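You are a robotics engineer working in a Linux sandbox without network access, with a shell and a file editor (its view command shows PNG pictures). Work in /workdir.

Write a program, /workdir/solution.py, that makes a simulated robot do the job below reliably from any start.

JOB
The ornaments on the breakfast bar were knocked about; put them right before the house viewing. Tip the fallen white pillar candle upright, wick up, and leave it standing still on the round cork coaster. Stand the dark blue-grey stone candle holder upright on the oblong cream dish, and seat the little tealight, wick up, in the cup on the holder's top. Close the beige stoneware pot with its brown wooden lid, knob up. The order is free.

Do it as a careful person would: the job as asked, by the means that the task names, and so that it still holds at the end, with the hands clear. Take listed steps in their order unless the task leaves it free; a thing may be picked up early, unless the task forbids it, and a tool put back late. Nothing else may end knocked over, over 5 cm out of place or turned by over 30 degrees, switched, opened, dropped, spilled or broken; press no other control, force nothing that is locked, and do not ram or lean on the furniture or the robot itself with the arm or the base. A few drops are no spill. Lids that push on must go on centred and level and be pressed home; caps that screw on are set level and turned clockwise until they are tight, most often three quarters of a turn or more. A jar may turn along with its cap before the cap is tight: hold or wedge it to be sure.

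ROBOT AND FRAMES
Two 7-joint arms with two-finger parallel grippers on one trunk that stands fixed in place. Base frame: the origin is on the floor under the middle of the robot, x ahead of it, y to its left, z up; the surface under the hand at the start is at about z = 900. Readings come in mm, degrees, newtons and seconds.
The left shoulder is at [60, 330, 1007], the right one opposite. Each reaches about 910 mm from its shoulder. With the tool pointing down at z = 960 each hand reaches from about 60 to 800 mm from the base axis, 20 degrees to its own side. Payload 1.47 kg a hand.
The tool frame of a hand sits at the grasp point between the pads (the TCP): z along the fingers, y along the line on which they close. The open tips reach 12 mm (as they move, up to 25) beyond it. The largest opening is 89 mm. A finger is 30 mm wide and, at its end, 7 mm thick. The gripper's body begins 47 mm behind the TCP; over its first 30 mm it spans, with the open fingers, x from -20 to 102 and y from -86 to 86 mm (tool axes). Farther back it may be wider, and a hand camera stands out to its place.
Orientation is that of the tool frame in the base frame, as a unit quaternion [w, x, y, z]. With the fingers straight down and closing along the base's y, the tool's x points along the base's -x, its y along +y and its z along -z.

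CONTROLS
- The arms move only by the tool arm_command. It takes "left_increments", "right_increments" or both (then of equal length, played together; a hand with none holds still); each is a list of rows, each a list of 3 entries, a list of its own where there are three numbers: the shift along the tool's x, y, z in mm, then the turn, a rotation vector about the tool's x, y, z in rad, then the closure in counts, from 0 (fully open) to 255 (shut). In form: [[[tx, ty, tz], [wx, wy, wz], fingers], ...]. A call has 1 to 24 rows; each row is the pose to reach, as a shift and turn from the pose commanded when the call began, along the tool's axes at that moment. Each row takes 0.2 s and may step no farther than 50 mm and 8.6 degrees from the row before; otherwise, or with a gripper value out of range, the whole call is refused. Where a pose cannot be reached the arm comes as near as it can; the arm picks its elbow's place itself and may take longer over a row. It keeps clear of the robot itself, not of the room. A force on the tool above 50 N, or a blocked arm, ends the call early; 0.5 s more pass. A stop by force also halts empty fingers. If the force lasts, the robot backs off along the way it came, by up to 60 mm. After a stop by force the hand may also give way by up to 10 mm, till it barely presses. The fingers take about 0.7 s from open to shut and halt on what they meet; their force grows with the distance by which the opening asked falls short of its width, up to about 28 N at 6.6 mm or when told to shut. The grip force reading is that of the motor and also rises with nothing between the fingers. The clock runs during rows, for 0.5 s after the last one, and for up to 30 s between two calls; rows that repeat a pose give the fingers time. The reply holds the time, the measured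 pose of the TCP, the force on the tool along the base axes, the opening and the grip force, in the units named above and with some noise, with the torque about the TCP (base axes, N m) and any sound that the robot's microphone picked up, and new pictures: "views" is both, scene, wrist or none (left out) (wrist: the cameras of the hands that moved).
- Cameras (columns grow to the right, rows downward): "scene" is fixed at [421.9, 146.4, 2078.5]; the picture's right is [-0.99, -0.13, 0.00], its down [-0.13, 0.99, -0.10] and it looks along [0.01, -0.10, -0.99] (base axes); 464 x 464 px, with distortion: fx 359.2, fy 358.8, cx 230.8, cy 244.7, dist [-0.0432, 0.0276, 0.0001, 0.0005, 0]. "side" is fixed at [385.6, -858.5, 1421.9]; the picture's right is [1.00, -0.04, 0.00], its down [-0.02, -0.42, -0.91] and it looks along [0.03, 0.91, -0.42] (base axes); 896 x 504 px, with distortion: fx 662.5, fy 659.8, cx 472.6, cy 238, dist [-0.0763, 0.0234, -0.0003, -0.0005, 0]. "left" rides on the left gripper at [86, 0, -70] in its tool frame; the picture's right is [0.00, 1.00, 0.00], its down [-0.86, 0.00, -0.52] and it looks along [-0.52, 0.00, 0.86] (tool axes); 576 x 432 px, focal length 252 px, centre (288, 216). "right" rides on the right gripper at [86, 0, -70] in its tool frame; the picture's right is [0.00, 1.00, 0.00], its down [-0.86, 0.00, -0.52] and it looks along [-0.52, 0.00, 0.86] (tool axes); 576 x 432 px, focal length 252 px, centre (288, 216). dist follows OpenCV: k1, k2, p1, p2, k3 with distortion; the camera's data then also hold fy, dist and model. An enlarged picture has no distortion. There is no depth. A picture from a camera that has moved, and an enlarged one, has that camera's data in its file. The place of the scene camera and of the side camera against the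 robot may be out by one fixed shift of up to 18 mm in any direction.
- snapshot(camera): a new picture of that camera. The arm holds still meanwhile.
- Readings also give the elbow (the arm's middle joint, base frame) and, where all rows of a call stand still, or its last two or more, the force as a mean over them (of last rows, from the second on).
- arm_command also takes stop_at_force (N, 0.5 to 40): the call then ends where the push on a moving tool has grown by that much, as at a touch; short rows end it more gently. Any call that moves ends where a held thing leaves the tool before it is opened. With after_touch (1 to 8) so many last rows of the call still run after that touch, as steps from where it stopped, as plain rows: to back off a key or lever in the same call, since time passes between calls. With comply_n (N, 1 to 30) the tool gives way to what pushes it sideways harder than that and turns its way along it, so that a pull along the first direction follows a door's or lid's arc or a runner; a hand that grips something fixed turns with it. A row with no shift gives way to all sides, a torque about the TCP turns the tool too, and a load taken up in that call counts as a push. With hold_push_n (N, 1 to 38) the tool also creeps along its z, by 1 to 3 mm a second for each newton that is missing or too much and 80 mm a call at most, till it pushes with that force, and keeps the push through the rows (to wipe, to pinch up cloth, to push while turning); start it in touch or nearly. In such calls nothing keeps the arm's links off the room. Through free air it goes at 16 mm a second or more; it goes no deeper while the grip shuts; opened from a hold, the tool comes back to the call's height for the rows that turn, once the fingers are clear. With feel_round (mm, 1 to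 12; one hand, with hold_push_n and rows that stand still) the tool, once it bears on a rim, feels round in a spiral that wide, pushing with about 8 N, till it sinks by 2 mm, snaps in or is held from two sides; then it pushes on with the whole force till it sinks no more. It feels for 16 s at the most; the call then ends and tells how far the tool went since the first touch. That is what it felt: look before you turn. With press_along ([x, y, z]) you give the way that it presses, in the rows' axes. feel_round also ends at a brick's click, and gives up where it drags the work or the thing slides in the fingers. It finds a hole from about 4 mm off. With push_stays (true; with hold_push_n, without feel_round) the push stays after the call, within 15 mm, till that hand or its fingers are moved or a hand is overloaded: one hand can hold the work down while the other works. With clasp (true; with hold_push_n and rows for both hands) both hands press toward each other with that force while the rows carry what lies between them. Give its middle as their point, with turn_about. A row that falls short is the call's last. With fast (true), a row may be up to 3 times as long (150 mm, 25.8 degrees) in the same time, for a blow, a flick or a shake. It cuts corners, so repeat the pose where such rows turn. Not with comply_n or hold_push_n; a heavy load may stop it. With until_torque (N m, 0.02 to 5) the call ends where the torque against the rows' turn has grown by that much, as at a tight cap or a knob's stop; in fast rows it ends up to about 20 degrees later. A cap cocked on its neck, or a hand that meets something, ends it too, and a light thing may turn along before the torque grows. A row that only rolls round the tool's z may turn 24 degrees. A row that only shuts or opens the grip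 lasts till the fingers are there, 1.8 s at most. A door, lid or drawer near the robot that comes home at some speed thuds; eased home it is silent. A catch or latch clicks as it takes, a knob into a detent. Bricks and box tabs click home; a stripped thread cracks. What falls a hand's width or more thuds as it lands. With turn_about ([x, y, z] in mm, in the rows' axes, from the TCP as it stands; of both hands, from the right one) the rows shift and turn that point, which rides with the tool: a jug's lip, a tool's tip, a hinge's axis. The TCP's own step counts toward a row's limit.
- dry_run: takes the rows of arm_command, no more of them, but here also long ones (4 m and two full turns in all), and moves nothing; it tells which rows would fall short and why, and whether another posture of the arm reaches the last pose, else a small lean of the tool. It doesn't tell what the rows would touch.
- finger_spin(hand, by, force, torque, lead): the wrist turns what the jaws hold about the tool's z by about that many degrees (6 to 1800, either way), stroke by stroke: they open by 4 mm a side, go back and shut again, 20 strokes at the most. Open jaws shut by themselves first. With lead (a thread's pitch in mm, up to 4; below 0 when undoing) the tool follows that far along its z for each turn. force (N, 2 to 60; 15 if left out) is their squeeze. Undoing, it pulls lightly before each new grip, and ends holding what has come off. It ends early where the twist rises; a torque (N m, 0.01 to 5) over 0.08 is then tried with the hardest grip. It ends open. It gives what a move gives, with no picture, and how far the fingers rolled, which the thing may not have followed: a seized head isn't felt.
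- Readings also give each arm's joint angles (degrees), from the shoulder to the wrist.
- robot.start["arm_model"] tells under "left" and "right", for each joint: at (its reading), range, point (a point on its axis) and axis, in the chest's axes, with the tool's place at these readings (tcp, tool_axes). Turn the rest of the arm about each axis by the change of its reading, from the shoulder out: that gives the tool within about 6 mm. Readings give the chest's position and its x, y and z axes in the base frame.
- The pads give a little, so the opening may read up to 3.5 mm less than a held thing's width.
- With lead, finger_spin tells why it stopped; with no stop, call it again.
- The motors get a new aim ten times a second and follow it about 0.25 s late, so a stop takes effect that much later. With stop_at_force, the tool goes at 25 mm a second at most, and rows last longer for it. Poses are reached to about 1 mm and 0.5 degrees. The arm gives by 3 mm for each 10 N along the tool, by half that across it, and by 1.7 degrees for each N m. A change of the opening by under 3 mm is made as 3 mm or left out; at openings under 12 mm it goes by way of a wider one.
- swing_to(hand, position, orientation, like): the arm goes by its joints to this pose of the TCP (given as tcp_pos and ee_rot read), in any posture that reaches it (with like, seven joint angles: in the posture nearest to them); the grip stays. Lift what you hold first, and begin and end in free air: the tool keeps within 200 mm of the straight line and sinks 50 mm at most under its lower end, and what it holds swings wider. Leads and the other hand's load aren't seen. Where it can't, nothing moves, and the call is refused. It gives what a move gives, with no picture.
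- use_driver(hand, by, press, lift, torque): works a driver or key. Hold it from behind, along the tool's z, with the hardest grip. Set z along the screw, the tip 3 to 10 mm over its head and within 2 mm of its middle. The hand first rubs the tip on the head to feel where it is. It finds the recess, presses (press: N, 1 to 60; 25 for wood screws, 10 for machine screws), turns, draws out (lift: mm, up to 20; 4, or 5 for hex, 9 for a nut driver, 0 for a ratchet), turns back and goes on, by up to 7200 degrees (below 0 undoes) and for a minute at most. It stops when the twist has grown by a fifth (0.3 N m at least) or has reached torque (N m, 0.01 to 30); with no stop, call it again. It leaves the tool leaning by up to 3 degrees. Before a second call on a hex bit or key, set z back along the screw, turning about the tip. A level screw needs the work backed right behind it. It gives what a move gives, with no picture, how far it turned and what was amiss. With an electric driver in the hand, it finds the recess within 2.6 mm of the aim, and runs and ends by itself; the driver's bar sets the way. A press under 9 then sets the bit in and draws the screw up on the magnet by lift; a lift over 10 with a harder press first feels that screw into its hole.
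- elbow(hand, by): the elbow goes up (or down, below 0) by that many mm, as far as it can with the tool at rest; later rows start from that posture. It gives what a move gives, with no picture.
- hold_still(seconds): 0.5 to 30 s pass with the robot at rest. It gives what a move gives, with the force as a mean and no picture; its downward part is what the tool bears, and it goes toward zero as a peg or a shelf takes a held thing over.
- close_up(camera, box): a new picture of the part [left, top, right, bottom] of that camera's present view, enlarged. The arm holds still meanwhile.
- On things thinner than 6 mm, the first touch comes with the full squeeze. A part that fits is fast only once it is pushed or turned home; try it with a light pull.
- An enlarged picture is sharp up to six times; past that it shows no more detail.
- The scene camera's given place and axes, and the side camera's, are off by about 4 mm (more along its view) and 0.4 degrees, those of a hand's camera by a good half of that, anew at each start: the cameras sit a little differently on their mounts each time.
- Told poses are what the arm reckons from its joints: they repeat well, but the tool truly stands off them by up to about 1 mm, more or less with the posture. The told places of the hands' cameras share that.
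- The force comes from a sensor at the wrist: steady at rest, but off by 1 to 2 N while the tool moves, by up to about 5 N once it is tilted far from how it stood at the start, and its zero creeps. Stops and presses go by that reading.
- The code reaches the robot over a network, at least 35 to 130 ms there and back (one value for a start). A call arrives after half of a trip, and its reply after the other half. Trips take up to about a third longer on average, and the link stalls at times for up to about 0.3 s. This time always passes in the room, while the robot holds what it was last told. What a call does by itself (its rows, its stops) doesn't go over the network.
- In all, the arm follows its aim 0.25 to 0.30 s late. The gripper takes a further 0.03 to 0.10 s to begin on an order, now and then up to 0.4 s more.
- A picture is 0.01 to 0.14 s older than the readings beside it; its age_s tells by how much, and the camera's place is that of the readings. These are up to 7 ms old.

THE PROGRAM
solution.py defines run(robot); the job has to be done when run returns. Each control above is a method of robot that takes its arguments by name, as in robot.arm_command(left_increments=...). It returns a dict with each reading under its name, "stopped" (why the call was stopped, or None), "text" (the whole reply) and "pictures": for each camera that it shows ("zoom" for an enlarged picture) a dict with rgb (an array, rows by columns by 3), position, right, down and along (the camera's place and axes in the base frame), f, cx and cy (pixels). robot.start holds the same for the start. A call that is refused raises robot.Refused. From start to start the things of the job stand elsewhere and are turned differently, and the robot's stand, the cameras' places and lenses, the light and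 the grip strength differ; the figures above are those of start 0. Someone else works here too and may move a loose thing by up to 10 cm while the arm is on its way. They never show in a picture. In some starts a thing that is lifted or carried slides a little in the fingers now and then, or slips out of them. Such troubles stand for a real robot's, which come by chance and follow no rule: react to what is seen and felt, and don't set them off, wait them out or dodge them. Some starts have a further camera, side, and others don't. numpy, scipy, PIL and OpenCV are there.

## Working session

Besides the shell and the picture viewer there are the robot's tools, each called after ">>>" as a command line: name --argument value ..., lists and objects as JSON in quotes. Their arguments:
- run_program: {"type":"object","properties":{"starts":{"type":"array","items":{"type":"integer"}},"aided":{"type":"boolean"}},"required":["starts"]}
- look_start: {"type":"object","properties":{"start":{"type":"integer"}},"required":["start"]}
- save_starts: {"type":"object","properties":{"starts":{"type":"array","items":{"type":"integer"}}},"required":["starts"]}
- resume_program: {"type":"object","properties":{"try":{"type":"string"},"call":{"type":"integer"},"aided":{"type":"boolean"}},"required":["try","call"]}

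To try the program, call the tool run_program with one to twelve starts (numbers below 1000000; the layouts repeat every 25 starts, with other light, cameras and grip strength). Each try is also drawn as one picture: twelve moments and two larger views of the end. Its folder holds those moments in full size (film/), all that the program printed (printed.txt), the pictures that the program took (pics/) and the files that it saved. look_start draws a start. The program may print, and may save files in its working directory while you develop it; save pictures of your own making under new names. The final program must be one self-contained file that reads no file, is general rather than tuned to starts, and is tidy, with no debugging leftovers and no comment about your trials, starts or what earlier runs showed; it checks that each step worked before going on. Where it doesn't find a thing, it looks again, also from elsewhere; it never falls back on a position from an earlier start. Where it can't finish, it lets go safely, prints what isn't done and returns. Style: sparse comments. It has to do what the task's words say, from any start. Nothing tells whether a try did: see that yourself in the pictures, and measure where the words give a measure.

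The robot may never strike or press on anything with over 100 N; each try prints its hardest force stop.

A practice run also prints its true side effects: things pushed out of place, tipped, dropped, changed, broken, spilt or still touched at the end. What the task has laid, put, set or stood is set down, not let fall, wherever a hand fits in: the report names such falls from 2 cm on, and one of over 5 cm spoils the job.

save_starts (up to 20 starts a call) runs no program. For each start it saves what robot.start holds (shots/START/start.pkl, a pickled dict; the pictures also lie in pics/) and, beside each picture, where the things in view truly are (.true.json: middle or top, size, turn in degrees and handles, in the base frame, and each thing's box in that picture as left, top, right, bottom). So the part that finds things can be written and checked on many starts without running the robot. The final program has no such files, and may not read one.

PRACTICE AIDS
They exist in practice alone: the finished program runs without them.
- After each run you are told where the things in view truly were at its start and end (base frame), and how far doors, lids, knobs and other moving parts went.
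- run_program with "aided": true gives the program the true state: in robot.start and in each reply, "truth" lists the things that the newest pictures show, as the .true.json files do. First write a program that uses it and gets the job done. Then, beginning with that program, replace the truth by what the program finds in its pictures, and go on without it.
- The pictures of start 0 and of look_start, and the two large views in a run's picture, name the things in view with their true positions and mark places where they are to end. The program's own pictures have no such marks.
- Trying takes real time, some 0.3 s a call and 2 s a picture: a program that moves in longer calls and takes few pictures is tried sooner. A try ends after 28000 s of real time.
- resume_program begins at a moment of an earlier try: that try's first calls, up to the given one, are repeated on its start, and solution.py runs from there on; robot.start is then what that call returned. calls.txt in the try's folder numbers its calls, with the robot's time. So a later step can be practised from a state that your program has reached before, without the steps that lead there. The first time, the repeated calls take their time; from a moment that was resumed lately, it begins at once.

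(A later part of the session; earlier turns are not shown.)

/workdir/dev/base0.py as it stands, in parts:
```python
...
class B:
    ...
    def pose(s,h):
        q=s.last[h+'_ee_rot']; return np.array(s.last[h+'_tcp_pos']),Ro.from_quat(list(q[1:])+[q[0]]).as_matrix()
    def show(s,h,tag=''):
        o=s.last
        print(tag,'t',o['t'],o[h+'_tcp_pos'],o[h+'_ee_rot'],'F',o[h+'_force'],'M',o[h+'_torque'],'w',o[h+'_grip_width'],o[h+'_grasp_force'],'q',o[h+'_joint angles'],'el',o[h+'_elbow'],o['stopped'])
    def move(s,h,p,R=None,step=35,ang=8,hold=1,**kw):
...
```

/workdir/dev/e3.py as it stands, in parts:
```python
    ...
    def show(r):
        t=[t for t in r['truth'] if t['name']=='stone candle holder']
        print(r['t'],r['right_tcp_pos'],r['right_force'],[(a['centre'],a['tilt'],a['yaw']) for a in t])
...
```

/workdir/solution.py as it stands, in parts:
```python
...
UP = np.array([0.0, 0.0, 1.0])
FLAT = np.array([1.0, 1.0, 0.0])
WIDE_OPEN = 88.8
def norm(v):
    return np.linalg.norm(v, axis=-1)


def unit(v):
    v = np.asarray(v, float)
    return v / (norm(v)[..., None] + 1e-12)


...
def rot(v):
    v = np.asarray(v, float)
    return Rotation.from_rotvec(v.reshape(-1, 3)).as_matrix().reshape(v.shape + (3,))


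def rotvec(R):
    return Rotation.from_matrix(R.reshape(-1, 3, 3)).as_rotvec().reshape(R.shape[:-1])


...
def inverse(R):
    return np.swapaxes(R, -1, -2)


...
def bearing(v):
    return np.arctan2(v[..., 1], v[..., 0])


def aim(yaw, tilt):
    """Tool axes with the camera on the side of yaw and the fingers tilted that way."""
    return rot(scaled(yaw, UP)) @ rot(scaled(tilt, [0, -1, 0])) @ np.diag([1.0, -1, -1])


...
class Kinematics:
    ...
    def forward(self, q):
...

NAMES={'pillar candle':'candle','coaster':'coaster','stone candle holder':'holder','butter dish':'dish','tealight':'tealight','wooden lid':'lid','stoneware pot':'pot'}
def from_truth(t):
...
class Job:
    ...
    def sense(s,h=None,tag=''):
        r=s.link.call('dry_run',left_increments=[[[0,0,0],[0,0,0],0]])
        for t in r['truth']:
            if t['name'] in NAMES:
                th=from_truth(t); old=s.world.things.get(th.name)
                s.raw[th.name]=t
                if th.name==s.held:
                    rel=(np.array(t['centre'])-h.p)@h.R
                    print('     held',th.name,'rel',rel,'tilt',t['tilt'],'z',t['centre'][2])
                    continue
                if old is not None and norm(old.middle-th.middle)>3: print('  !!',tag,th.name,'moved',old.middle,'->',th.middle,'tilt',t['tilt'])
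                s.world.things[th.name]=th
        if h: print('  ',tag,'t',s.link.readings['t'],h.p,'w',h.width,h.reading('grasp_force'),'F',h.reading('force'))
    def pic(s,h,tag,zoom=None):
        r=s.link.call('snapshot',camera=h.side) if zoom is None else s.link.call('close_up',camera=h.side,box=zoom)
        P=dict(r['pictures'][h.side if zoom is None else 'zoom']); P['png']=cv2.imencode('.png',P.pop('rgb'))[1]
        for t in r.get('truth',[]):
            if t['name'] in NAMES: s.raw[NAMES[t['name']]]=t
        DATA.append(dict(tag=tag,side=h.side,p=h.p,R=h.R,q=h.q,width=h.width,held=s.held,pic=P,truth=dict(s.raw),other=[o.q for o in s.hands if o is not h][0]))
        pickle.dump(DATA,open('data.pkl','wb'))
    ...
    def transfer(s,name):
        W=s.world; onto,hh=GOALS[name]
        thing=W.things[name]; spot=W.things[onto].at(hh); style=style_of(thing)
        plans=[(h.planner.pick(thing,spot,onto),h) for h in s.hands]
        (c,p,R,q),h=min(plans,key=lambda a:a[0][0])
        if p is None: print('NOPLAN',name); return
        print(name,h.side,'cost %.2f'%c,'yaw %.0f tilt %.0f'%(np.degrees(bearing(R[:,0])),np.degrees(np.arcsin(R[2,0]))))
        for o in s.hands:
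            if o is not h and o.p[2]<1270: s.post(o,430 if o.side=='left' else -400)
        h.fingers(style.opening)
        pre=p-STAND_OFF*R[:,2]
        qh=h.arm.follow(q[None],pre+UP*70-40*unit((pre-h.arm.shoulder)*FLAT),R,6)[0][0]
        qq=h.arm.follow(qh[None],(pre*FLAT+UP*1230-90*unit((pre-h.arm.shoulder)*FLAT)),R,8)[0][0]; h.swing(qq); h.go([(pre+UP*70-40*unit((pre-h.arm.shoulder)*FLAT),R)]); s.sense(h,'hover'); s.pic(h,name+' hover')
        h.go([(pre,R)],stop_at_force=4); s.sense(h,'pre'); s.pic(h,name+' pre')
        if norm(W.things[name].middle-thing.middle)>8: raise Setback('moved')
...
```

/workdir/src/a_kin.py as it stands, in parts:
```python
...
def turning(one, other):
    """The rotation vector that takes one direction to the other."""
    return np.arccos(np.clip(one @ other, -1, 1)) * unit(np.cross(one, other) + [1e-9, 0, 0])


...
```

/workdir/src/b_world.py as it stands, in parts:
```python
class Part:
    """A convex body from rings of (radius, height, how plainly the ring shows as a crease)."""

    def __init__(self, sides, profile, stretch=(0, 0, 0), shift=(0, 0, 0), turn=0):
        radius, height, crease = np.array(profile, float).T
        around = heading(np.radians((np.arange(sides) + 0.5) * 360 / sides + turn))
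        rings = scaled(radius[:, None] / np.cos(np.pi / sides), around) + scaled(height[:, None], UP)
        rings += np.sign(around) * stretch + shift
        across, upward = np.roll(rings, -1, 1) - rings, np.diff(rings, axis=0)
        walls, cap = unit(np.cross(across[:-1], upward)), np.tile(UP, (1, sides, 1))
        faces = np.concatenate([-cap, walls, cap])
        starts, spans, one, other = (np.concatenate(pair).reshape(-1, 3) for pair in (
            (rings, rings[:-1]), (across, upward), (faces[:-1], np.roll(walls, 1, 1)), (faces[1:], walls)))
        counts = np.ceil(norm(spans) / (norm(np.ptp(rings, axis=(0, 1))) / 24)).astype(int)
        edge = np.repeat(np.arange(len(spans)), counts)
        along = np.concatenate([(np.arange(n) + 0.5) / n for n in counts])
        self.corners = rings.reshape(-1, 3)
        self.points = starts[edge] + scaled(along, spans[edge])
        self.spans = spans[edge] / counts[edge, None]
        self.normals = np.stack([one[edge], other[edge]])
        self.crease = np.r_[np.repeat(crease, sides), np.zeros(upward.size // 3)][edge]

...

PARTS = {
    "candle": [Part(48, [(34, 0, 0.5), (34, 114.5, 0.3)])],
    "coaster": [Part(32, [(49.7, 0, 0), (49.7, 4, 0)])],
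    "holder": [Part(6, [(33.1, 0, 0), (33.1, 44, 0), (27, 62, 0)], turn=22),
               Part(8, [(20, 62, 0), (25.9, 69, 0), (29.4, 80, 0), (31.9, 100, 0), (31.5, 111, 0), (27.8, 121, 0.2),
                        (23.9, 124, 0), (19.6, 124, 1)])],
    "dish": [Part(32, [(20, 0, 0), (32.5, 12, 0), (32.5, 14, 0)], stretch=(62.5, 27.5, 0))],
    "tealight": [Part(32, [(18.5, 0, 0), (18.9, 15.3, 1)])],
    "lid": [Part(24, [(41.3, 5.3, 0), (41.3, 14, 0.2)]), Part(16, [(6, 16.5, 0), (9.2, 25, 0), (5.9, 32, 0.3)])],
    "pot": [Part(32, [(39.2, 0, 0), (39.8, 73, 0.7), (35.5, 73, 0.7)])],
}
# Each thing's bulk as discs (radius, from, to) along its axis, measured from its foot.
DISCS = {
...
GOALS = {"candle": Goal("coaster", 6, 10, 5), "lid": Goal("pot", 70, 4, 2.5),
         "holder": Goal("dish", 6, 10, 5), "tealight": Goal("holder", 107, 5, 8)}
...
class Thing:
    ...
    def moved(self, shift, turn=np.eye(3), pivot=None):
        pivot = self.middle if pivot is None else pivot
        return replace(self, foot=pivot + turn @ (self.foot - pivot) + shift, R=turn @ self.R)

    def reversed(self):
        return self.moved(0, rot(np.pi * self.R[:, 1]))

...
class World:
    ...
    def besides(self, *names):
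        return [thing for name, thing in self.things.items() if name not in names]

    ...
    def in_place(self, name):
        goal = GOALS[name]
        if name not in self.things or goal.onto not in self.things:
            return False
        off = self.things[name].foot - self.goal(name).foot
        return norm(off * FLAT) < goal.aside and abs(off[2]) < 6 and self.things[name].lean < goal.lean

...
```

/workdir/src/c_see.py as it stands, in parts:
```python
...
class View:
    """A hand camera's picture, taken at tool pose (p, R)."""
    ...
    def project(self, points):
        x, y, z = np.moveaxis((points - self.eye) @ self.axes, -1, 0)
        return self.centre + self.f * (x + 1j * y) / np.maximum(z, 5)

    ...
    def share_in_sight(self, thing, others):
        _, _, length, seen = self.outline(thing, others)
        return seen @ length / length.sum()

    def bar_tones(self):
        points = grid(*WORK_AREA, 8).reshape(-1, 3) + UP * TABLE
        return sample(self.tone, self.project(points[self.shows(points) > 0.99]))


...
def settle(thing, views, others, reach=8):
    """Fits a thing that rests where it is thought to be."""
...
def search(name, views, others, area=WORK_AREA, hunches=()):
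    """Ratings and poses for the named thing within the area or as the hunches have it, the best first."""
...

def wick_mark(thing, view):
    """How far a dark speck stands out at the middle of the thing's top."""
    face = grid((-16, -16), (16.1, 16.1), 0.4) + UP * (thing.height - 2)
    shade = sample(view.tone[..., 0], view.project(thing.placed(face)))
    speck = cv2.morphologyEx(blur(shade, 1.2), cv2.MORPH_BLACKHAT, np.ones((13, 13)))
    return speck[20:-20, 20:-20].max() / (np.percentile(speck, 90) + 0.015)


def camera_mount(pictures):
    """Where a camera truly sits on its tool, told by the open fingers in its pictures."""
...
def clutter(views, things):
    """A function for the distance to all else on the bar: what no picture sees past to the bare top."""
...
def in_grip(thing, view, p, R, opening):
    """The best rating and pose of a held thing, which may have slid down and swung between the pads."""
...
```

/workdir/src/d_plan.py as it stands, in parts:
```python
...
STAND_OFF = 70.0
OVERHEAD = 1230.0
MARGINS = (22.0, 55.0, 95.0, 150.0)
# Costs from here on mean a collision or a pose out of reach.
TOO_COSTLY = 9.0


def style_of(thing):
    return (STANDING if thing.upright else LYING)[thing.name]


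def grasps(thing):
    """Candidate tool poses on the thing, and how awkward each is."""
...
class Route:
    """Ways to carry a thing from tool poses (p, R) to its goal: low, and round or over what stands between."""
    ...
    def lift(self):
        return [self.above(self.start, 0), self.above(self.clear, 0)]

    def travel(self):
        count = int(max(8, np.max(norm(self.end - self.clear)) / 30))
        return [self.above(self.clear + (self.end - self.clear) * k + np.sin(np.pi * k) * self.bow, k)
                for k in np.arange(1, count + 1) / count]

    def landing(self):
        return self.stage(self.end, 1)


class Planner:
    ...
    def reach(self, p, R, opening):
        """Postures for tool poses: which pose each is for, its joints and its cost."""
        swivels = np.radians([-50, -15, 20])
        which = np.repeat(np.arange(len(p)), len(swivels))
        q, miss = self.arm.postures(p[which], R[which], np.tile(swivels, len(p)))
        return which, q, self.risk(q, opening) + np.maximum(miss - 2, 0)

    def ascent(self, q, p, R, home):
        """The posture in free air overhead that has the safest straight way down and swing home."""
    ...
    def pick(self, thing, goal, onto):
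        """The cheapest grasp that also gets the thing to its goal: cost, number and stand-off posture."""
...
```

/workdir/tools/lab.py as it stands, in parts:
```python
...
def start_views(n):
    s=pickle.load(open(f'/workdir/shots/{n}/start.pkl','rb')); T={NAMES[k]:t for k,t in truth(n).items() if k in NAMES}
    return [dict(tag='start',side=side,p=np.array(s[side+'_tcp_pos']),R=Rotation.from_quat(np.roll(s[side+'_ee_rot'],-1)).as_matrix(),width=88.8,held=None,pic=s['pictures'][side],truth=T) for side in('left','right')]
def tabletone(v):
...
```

```bash
cd /workdir && cat > src/e_hand.py <<'EOF'


class Setback(Exception):
    """A step did not go as planned."""


class Link:
    """The robot and its newest readings."""

    def __init__(self, robot):
        self.robot, self.readings = robot, dict(robot.start)

    def call(self, control, **arguments):
        try:
            reply = getattr(self.robot, control)(**arguments)
        except self.robot.Refused as refusal:
            raise Setback(f"{control} was refused: {refusal}")
        self.readings.update(reply)
        return reply


class Hand:
    def __init__(self, link, side, world):
        self.link, self.side, self.closure = link, side, 0
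        self.arm = Kinematics(link.readings["arm_model"][side], link.readings["chest position"])
        self.planner = Planner(world, self.arm)
        self.mount, self.bar_tone = CAMERA_PLACE, None
        self.load = self.style = None

    def reading(self, name):
        return np.array(self.link.readings[f"{self.side}_{name}"], float)

    @property
    def p(self):
        return self.reading("tcp_pos")

    @property
    def R(self):
        return Rotation.from_quat(np.roll(self.reading("ee_rot"), -1)).as_matrix()

    @property
    def q(self):
        return np.radians(self.reading("joint angles"))

    @property
    def width(self):
        return float(self.reading("grip_width"))

    @property
    def held(self):
        return Thing(self.load.name, self.p + self.R @ self.load.foot, self.R @ self.load.R)

    def hold(self, thing):
        self.load = Thing(thing.name, (thing.foot - self.p) @ self.R, self.R.T @ thing.R)

    def shot(self):
        picture = self.link.call("snapshot", camera=self.side)["pictures"][self.side]
        return picture, self.p, self.R, self.width

    def look(self, shot=None):
        return View(*(shot or self.shot()), self.mount, self.bar_tone)

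    def zoom(self, view, point, span):
        """An enlarged view, span mm high, of a point in the present view."""
        pixel = view.project(point)
        half = np.array([4 / 3, 1]) * span * view.f / norm(point - view.eye) / 2
        middle = np.clip([pixel.real, pixel.imag], half, view.free.shape[::-1] - half)
        box = np.r_[middle - half, middle + half].round().astype(int).tolist()
        picture = self.link.call("close_up", camera=self.side, box=box)["pictures"]["zoom"]
        return self.look((picture, self.p, self.R, self.width))

    def calibrate(self, shots):
        self.mount = camera_mount([shot[0] for shot in shots])
        self.bar_tone = np.median(np.concatenate([self.look(shot).bar_tones() for shot in shots]), 0)

    def play(self, poses, **options):
        p, R = self.p, self.R
        rows = [[((a - p) @ R).tolist(), rotvec(R.T @ b).tolist(), self.closure] for a, b in poses]
        return self.link.call("arm_command", **{f"{self.side}_increments": rows}, **options)["stopped"]

    def move(self, poses, pace=30.0, **options):
        """Passes through tool poses, easing in and out; gives the reason if it was stopped."""
        places, axes = (np.array(column) for column in zip((self.p, self.R), *(pose[:2] for pose in poses)))
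        turns = rotvec(axes[1:] @ inverse(axes[:-1]))
        marks = np.r_[0, np.cumsum(np.maximum(norm(np.diff(places, axis=0)) / pace, norm(turns) / 0.125) + 1e-6)]
        speeds = np.r_[0.5, np.ones(int(marks[-1])), 0.5]
        at = np.cumsum(speeds) / speeds.sum() * marks[-1]
        legs = np.clip(np.searchsorted(marks, at) - 1, 0, len(turns) - 1)
        parts = (at - marks[legs]) / np.diff(marks)[legs]
        rows = [(places[i] + (places[i + 1] - places[i]) * k, rot(turns[i] * k) @ axes[i]) for i, k in zip(legs, parts)]
        rows.append(rows[-1])
        size = int(np.ceil(len(rows) / np.ceil(len(rows) / 20)))
        for first in range(0, len(rows), size):
            stopped = self.play(rows[first:first + size], **options)
            if stopped:
                return stopped
        return None

    def go(self, poses, **options):
        stopped = self.move(poses, **options)
        if stopped:
            raise Setback(stopped)
        if norm(self.p - poses[-1][0]) > 6:
            raise Setback(f"the {self.side} arm fell short")

    def fingers(self, opening):
        self.closure = int(np.clip(round((89.5 - opening) / 0.3535), 0, 255))
        self.play([(self.p, self.R)] * 3)

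    def swing(self, q):
        _, _, p, R = self.arm.forward(q[None])
        orientation = np.roll(Rotation.from_matrix(R[0]).as_quat(), 1)
        reply = self.link.call("swing_to", hand=self.side, position=p[0].tolist(),
                               orientation=orientation.tolist(), like=np.degrees(q).tolist())
        if reply["stopped"]:
            raise Setback(reply["stopped"])

    def post(self, x, y, turn=0):
        """The posture, and its cost, for looking down on the bar from (x, y) on this hand's side."""
        p = np.array([[x, y * np.sign(self.arm.shoulder[1]), LOOKOUT]])
        _, q, cost = self.planner.reach(p, aim(np.radians([180.0 + turn]), np.zeros(1)), WIDE_OPEN)
        return q[cost.argmin()], cost.min()

    def home(self):
        return self.post(*POSTS[0][-1])[0]

    def go_home(self):
        if self.p[2] < OVERHEAD - 10:
            _, overhead = self.planner.ascent(self.q, self.p, self.R, self.home())
            self.go([(overhead, self.R)])
        if self.closure:
            self.fingers(90)
        if np.abs(self.q - self.home()).max() > 0.1:
            self.swing(self.home())
EOF
python - <<'EOF'
s=open('/workdir/src/d_plan.py').read()
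s=s.replace('''OVERHEAD = 1230.0
''','''OVERHEAD = 1230.0
LOOKOUT = 1280.0
# Rows of places to look from, as x, y toward the hand's own side, and turn; the first row ends at home.
POSTS = [[(385, 130, 0), (385, 430, 0)], [(560, 130, 0)], [(470, 20, 50), (470, 280, -50), (470, 280, 50)]]
''')
open('/workdir/src/d_plan.py','w').write(s)
EOF
cat > src/f_job.py <<'EOF'


SEEN = 0.3


class Job:
    def __init__(self, robot):
        self.link, self.world = Link(robot), World()
        self.hands = [Hand(self.link, side, self.world) for side in ("left", "right")]
        self.wick_known = False
        self.ghosts = []
        self.tries = dict.fromkeys(GOALS, 0)

    def tour(self, posts):
        views = []
        for hand in self.hands:
            shots = []
            for q, cost in (hand.post(*post) for post in posts):
                if cost < TOO_COSTLY:
                    hand.swing(q)
                    shots.append(hand.shot())
            hand.go_home()
            if hand.bar_tone is None:
                hand.calibrate(shots)
            views += [hand.look(shot) for shot in shots]
        return views

    def confirmed(self, views):
        """Those known things that the views show where they were."""
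        kept = {}
        for name, thing in self.world.things.items():
            others = self.world.besides(name)
            posed = settle(thing, views, others)
            if rating(posed, views, others) > SEEN and norm(posed.middle - thing.middle) < 7:
                kept[name] = thing
        return kept

    def find(self, name, views, area=WORK_AREA):
        stackable = name in GOALS and GOALS[name].onto in self.world.things
        hunches = [self.world.goal(name)] if stackable else []
        for mark, thing in search(name, views, self.world.besides(name), area, hunches):
            if mark > SEEN and not any(ghost.name == name and norm(ghost.middle - thing.middle) < 15 for ghost in self.ghosts):
                self.world.things[name] = thing
                return mark
        return 0

    def survey(self):
        views = self.tour(POSTS[0])
        kept = self.confirmed(views)
        self.wick_known &= "candle" in kept
        for posts in POSTS[1:]:
            if len(kept) == len(PARTS):
                break
            views += self.tour(posts)
            self.world.things = dict(kept)
            marks = [self.find(name, views) for name in PARTS if name not in kept]
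            self.world.clutter = clutter(views, self.world.besides())
            if min(marks) > SEEN + 0.08:
                break
        if "candle" in self.world.things and not self.wick_known:
            self.find_wick()

    def find_wick(self):
        """Turns the candle's pose end for end if need be, so that its axis points to the wick."""
        candle, verdict = self.world.things["candle"], 0
        for hand in self.hands:
            view = hand.look()
            sign = np.sign((view.eye - candle.middle) @ candle.axis)
            end = candle if sign > 0 else candle.reversed()
            close = hand.zoom(view, end.at(end.height), 130)
            verdict += sign * wick_mark(fit(end, [close], [4, 4, 4, 0, 0, 0], 6), close)
        self.world.things["candle"] = candle if verdict > 0 else candle.reversed()
        self.wick_known = True

    def inspect(self, hand, name, slack=None):
        """Looks whether the thing still is where it was, and refines its pose."""
        thing, others, view = self.world.things[name], self.world.besides(name), hand.look()
        posed = settle(thing, [view], others) if slack is None else fit(thing, [view], slack, 5, others)
        if rating(posed, [view], others) < (SEEN if slack is None else SEEN / 2) or norm(posed.middle - thing.middle) > 12:
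            raise Setback(f"the {name} is not where it was seen")
        self.world.things[name] = posed
        return posed

    def choose(self, thing, goal, onto):
        plans = [(*hand.planner.pick(thing, goal, onto), hand) for hand in self.hands]
        return min(plans, key=lambda plan: plan[0])

    def take(self, hand, name, number, q):
        def grasp(thing):
            p, R, _ = (column[number] for column in grasps(thing))
            return p, R

        thing = self.world.things[name]
        style = hand.style = style_of(thing)
        p, R = grasp(thing)
        hand.swing(hand.planner.ascent(q, p - STAND_OFF * R[:, 2], R, hand.q)[0])
        hand.fingers(style.opening)
        hand.go([(p - STAND_OFF * R[:, 2], R)], stop_at_force=4)
        try:
            p, R = grasp(self.inspect(hand, name))
            hand.go([(p - 0.7 * STAND_OFF * R[:, 2], R), (p, R)], stop_at_force=4)
            thing = self.inspect(hand, name, [3, 3, 0.3, 0, 0, 0])
            if norm(grasp(thing)[0] - p) > 4:
                raise Setback(f"the {name} has shifted")
            hand.fingers(style.width - 12)
            if abs(hand.width - style.width) > 5:
                raise Setback(f"the fingers did not close on the {name}")
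        except Setback:
            self.let_go(hand)
            raise
        across = hand.R[:, 1]
        thing = thing.moved(-((thing.at(style.levels[0]) - hand.p) @ across) * across)
        hand.hold(thing.moved(0, rot(turning(thing.axis, unit(thing.axis - (thing.axis @ across) * across))), hand.p))

    def check_load(self, hand):
        view = hand.look()
        mark, thing = in_grip(hand.held, view, hand.p, hand.R, hand.width)
        if hand.width < hand.style.width - 8:
            raise Setback(f"the {thing.name} has left the fingers")
        if mark > SEEN / 2:
            hand.hold(thing)
        return view

    def check_target(self, hand, view, onto):
        target, others = self.world.things[onto], [hand.held, *self.world.besides(onto, hand.load.name)]
        if view.share_in_sight(target, others) < 0.3:
            return
        posed = settle(target, [view], others)
        if rating(posed, [view], others) > SEEN:
            self.world.things[onto] = posed

    def route(self, hand, goal, onto, withdraw=0):
        thing = hand.held
        cost, turn, margin = hand.planner.carry(thing, goal, onto, hand.q[None], hand.p[None], hand.R[None], hand.style, withdraw)
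        return cost[0], Route(self.world, thing, goal, hand.p, hand.R, turn[0], margin[0], withdraw)

    def carry(self, hand, goal, onto):
        """Brings the load over its goal, looking at both on the way; gives the tool's pose for landing."""
        for _ in range(8):
            view = self.check_load(hand)
            if onto:
                self.check_target(hand, view, onto)
                goal = self.world.goal(hand.load.name)
            cost, route = self.route(hand, goal, onto)
            if cost > TOO_COSTLY:
                raise Setback(f"there is no safe way to set the {goal.name} down there")
            away = norm((hand.held.middle - goal.middle) * FLAT)
            if away < 8 and norm(route.tipping) < 0.1 and not route.turn:
                return route.landing()[:2]
            stages = route.travel()
            hand.go(route.lift()[:1] + (stages[:-3] if away > 200 else stages))
        raise Setback(f"the {goal.name} does not stay put in the fingers")

    def aligned(self, hand, goal):
        thing = hand.held
        Q = rot(turning(thing.axis, goal.axis))
        return goal.foot + Q @ (hand.p - thing.foot), Q @ hand.R

    def set_down(self, hand, goal, onto):
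        name = goal.name
        clearance = 24 if name == "tealight" else 11
        for _ in range(4):
            p, R = self.carry(hand, goal, onto)
            hand.go([(p * FLAT + UP * hand.p[2], R)])
            hand.go([(p + UP * clearance, R)], stop_at_force=4)
            view = self.check_load(hand)
            if onto:
                self.check_target(hand, view, onto)
                goal = self.world.goal(name)
            p, R = self.aligned(hand, goal)
            if norm(p + UP * clearance - hand.p) < 10:
                hand.go([(p + UP * clearance, R)], pace=5)
                touched = hand.move([(p - UP * 12, R)], pace=2, stop_at_force=3)
                self.check_load(hand)
                early = hand.held.foot[2] - goal.foot[2]
                if touched and early < clearance / 2 and norm(turning(hand.held.axis, goal.axis)) < 0.12:
                    return
            hand.go([(hand.p + UP * 20, hand.R)])
        raise Setback(f"the {name} does not come to rest")

    def let_go(self, hand):
        hand.load = None
        hand.fingers(hand.style.opening)
        hand.move([(hand.p - STAND_OFF * hand.R[:, 2], hand.R)], pace=20)

    def check_placed(self, hand, thing, onto):
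        view = hand.look()
        thing = fit(settle(thing, [view], []), [view], [3, 3, 3, 0.06, 0.06, 0.05], 3)
        if rating(thing, [view]) > SEEN:
            self.world.things[thing.name] = thing

    def transfer(self, name):
        thing, goal, onto = self.world.things[name], self.world.goal(name), GOALS[name].onto
        cost, number, q, hand = self.choose(thing, goal, onto)
        if cost > 2 * TOO_COSTLY:
            raise Setback(f"there is no safe way to move the {name}")
        self.take(hand, name, number, q)
        try:
            hand.go(self.route(hand, goal, onto, hand.style.withdraw)[1].lift(), pace=20)
            self.set_down(hand, goal, onto)
            thing = hand.held
        finally:
            self.let_go(hand)
        self.check_placed(hand, thing, onto)

    def undone(self):
        return [name for name in GOALS if not self.world.in_place(name)]

    def ready(self, name):
        onto = GOALS[name].onto
        return (name in self.world.things and onto in self.world.things and onto not in self.undone()
                and self.tries[name] < 6)

    def run(self):
        while True:
            for hand in self.hands:
                hand.go_home()
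            self.survey()
            steps = [name for name in self.undone() if self.ready(name)]
            if not steps:
                break
            name = min(steps, key=lambda step: self.tries[step] // 2)
            self.tries[name] += 1
            try:
                self.transfer(name)
            except Setback as setback:
                print(f"Setback with the {name}: {setback}")
        print("Not done: " + ", ".join(self.undone()) if self.undone() else "All is in place.")


def run(robot):
    Job(robot).run()
EOF
python - <<'EOF'
s=open('/workdir/src/b_world.py').read()
a=s.index('PARTS = {'); b=s.index("# Each thing's bulk")
s=s[:a]+'''PARTS = {
    "candle": [Part(48, [(34, 0, 0.5), (34, 114.5, 0.3)])],
    "dish": [Part(32, [(20, 0, 0), (32.5, 12, 0), (32.5, 14, 0)], stretch=(62.5, 27.5, 0))],
    "holder": [Part(6, [(33.1, 0, 0), (33.1, 44, 0), (27, 62, 0)], turn=22),
               Part(8, [(20, 62, 0), (25.9, 69, 0), (29.4, 80, 0), (31.9, 100, 0), (31.5, 111, 0), (27.8, 121, 0.2),
                        (23.9, 124, 0), (19.6, 124, 1)])],
    "pot": [Part(32, [(39.2, 0, 0), (39.8, 73, 0.7), (35.5, 73, 0.7)])],
    "coaster": [Part(32, [(49.7, 0, 0), (49.7, 4, 0)])],
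    "lid": [Part(24, [(41.3, 5.3, 0), (41.3, 14, 0.2)]), Part(16, [(6, 16.5, 0), (9.2, 25, 0), (5.9, 32, 0.3)])],
    "tealight": [Part(32, [(18.5, 0, 0), (18.9, 15.3, 1)])],
}
'''+s[b:]
s=s.replace("stretch=(0, 0, 0), shift=(0, 0, 0), turn=0","stretch=(0, 0, 0), turn=0").replace("rings += np.sign(around) * stretch + shift","rings += np.sign(around) * stretch")
open('/workdir/src/b_world.py','w').write(s)
EOF
cat > dev/spy.py <<'EOF'


# ---- development logging only: reads the truth for the log, never feeds it to the job
import pickle, time, functools, traceback
np.set_printoptions(precision=1, suppress=True, linewidth=200)
_log = open('log.txt', 'w'); _print = print
def print(*a): _log.write(' '.join(map(str, a)) + '\n'); _log.flush()
NAMES = {'pillar candle':'candle','coaster':'coaster','stone candle holder':'holder','butter dish':'dish','tealight':'tealight','wooden lid':'lid','stoneware pot':'pot'}
MID = dict(candle=59.5, coaster=3, holder=62, dish=8, tealight=8, lid=16, pot=37)
TRUE, DATA, STACK, JOB = {}, [], [], []
def err(th):
    t = TRUE.get(th.name)
    return f"{th.name} {th.at(MID[th.name])} lean {th.lean:.1f}" + (f" ERR {th.at(MID[th.name]) - t['centre']} true tilt {t['tilt']}" if t else '')
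_call = Link.call
def call(self, control, **a):
    r = _call(self, control, **a)
    for t in r.get('truth') or []:
        if t['name'] in NAMES: TRUE[NAMES[t['name']]] = t
    if control in ('snapshot', 'close_up'):
        h = [h for h in JOB[0].hands if h.side == a['camera']][0]
        P = dict(r['pictures'][h.side if control == 'snapshot' else 'zoom']); P['png'] = cv2.imencode('.png', P.pop('rgb'))[1]
        with open('data2.pkl', 'ab') as f:
            pickle.dump(dict(n=len(DATA), tag='/'.join(STACK), zoom=control == 'close_up', side=h.side, p=h.p, R=h.R, q=h.q, width=h.width, pic=P, truth=dict(TRUE), mount=h.mount, bar=h.bar_tone,
                load=h.load and (h.load.name, h.load.foot, h.load.R), things={k: (t.foot, t.R) for k, t in JOB[0].world.things.items()}), f)
        DATA.append(0)
    elif r.get('stopped') or a.get('feel_round'):
        side = 'left' if 'left_increments' in a or a.get('hand') == 'left' else 'right'
        print('      stop:', r['stopped'], r[side + '_tcp_pos'], 'F', r[side + '_force'], 'w', r[side + '_grip_width'], r['text'][:400].replace('\n', ' ') if a.get('feel_round') else '')
    return r
Link.call = call
def spy(owner, name, show):
    f = getattr(owner, name) if owner else globals()[name]
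    @functools.wraps(f)
    def g(*a, **k):
        STACK.append(name); t0 = time.process_time()
        try: r = f(*a, **k)
        finally: STACK.pop()
        s = show(r, *a)
        if s: print('  ' * len(STACK) + f"{name}#{len(DATA) - 1} t={JOB[0].link.readings['t']:.0f} c={time.process_time() - t0:.0f}", s)
        return r
    setattr(owner, name, g) if owner else globals().__setitem__(name, g)
_rating = rating; LAST = [0]
def rating(*a):
    LAST[0] = r = _rating(*a)
    if STACK and STACK[-1] == 'confirmed': CONF.append(f'{a[0].name[:4]} {r:.2f}/{norm(a[0].middle - JOB[0].world.things[a[0].name].middle):.0f}')
    if STACK and STACK[-1] == 'inspect': print(f'      rating {r:.2f}', err(a[0]))
    return r
CONF = []
def _conf(r, *a):
    s = ' '.join(CONF); CONF.clear(); LAST[0] = 0; return s
spy(Job, 'confirmed', _conf)
spy(None, 'search', lambda r, n, *a: ' '.join(f'{m:.2f}' + ('' if norm(t.middle - r[0][1].middle) < 15 else '*') for m, t in r) + ' ' + (err(r[0][1]) if r else n))
spy(None, 'wick_mark', lambda r, t, v: f'{r:.1f} axis {t.axis} facing {unit(v.eye - t.at(t.height)) @ t.axis:.2f}')
spy(Job, 'find_wick', lambda r, j: err(j.world.things['candle']) + f" axis {j.world.things['candle'].axis}")
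spy(Job, 'choose', lambda r, j, t, *a: f"== {t.name} {r[3].side} cost {r[0]:.1f} " + ('' if r[1] is None else 'yaw %.0f tilt %.0f' % (np.degrees(bearing(grasps(t)[1][r[1]][:, 0])), np.degrees(np.arcsin(grasps(t)[1][r[1]][2, 0])))))
spy(Job, 'inspect', lambda r, *a: '')
spy(Job, 'take', lambda r, j, h, *a: f'width {h.width} ' + err(h.held))
spy(None, 'in_grip', lambda r, t, *a: f'{r[0]:.2f} moved {norm(r[1].middle - t.middle):.1f} ' + err(r[1]))
spy(Job, 'check_target', lambda r, j, h, v, o: f"{LAST[0]:.2f} sight {v.share_in_sight(j.world.things[o], [h.held]):.2f} " + err(j.world.things[o]))
spy(Job, 'route', lambda r, *a: f'cost {r[0]:.1f} turn {np.degrees(r[1].turn):.0f} margin {r[1].margin} bow {norm(r[1].bow):.0f}')
spy(Job, 'set_down', lambda r, j, h, g, o: f'off {h.held.foot - (j.world.goal(g.name) if o else g).foot}')
spy(Job, 'check_placed', lambda r, j, h, t, o: f'{LAST[0]:.2f} in place {j.world.in_place(t.name)} ' + err(j.world.things[t.name]))
spy(Job, 'tour', lambda *a: '')
spy(Job, 'survey', lambda r, j: 'undone ' + ' '.join(j.undone()))
_init = Job.__init__
def init(self, robot):
    JOB.append(self); _init(self, robot)
Job.__init__ = init
_run = run
def run(robot):
    try: _run(robot)
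    except Exception:
        print(traceback.format_exc()); _print(traceback.format_exc()[-600:])
    _print(open('log.txt').read().strip().split('\n')[-1], 'setbacks', open('log.txt').read().count('Setback'))
EOF
cat > build.sh <<'EOF'
#!/bin/bash
cd /workdir; cat src/[a-f]_*.py "$@" > solution.py && python -m py_compile solution.py && wc -l solution.py
EOF
chmod +x build.sh; ./build.sh dev/spy.py; python -m pyflakes solution.py 2>/dev/null | head
```

```text
1249 solution.py
```

>>> run_program --starts '[1,2]' --aided true

```text
start 1: the program ran to its end; ended at 578 s after 190 calls; force stops 0; side effects: none; picture: runs/012_start1/film.png
truly, at the start (base frame, mm): pillar candle middle [607.0, -1.0, 934.0], turned 0.0 degrees; coaster middle [516.0, 287.0, 903.0], turned -167.0 degrees; stone candle holder middle [684.0, -372.0, 962.0], turned -68.0 degrees; butter dish middle [357.0, -94.0, 908.0], turned 53.0 degrees; tealight middle [446.0, 24.0, 908.0], turned -145.0 degrees; candle holder cup top [684.0, -372.0, 1007.0], turned -90.0 degrees; wooden lid middle [550.0, -135.0, 916.0], turned -89.0 degrees; stoneware pot middle [315.0, 427.0, 937.0], turned 35.0 degrees
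truly, at the end (base frame, mm): pillar candle middle [517.0, 286.0, 965.0], turned 8.0 degrees; coaster middle [517.0, 286.0, 903.0], turned -167.0 degrees; stone candle holder middle [684.0, -372.0, 962.0], turned -68.0 degrees; butter dish middle [357.0, -94.0, 908.0], turned 53.0 degrees; tealight middle [446.0, 24.0, 908.0], turned -145.0 degrees; candle holder cup top [684.0, -372.0, 1007.0], turned -90.0 degrees; wooden lid middle [315.0, 428.0, 986.0], turned -90.0 degrees; stoneware pot middle [315.0, 427.0, 937.0], turned 35.0 degrees; leaf bunch middle [761.0, -415.0, 1092.0], turned -98.0 degrees; teaspoon middle [615.0, 460.0, 907.0], turned -82.0 degrees
Not done: holder, tealight setbacks 6

start 2: the program ran to its end; ended at 495 s after 207 calls; force stops 0; side effects: none; picture: runs/012_start2/film.png
truly, at the start (base frame, mm): pillar candle middle [606.0, 5.0, 934.0], turned -2.0 degrees; coaster middle [536.0, 274.0, 903.0], turned -134.0 degrees; stone candle holder middle [734.0, -372.0, 962.0], turned -68.0 degrees; butter dish middle [474.0, -104.0, 908.0], turned -91.0 degrees; tealight middle [708.0, -18.0, 908.0], turned -140.0 degrees; candle holder cup top [734.0, -372.0, 1007.0], turned -90.0 degrees; wooden lid middle [600.0, -135.0, 916.0], turned -89.0 degrees; stoneware pot middle [386.0, 224.0, 937.0], turned 97.0 degrees
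truly, at the end (base frame, mm): pillar candle middle [537.0, 274.0, 965.0], turned -83.0 degrees; coaster middle [537.0, 273.0, 903.0], turned -134.0 degrees; stone candle holder middle [474.0, -104.0, 968.0], turned -68.0 degrees; butter dish middle [474.0, -104.0, 908.0], turned -91.0 degrees; tealight middle [474.0, -106.0, 1022.0], turned -142.0 degrees; candle holder cup top [474.0, -104.0, 1013.0], turned -90.0 degrees; wooden lid middle [386.0, 224.0, 986.0], turned -90.0 degrees; stoneware pot middle [386.0, 224.0, 937.0], turned 97.0 degrees; leaf bunch middle [812.0, -415.0, 1092.0], turned -97.0 degrees
All is in place. setbacks 3
```

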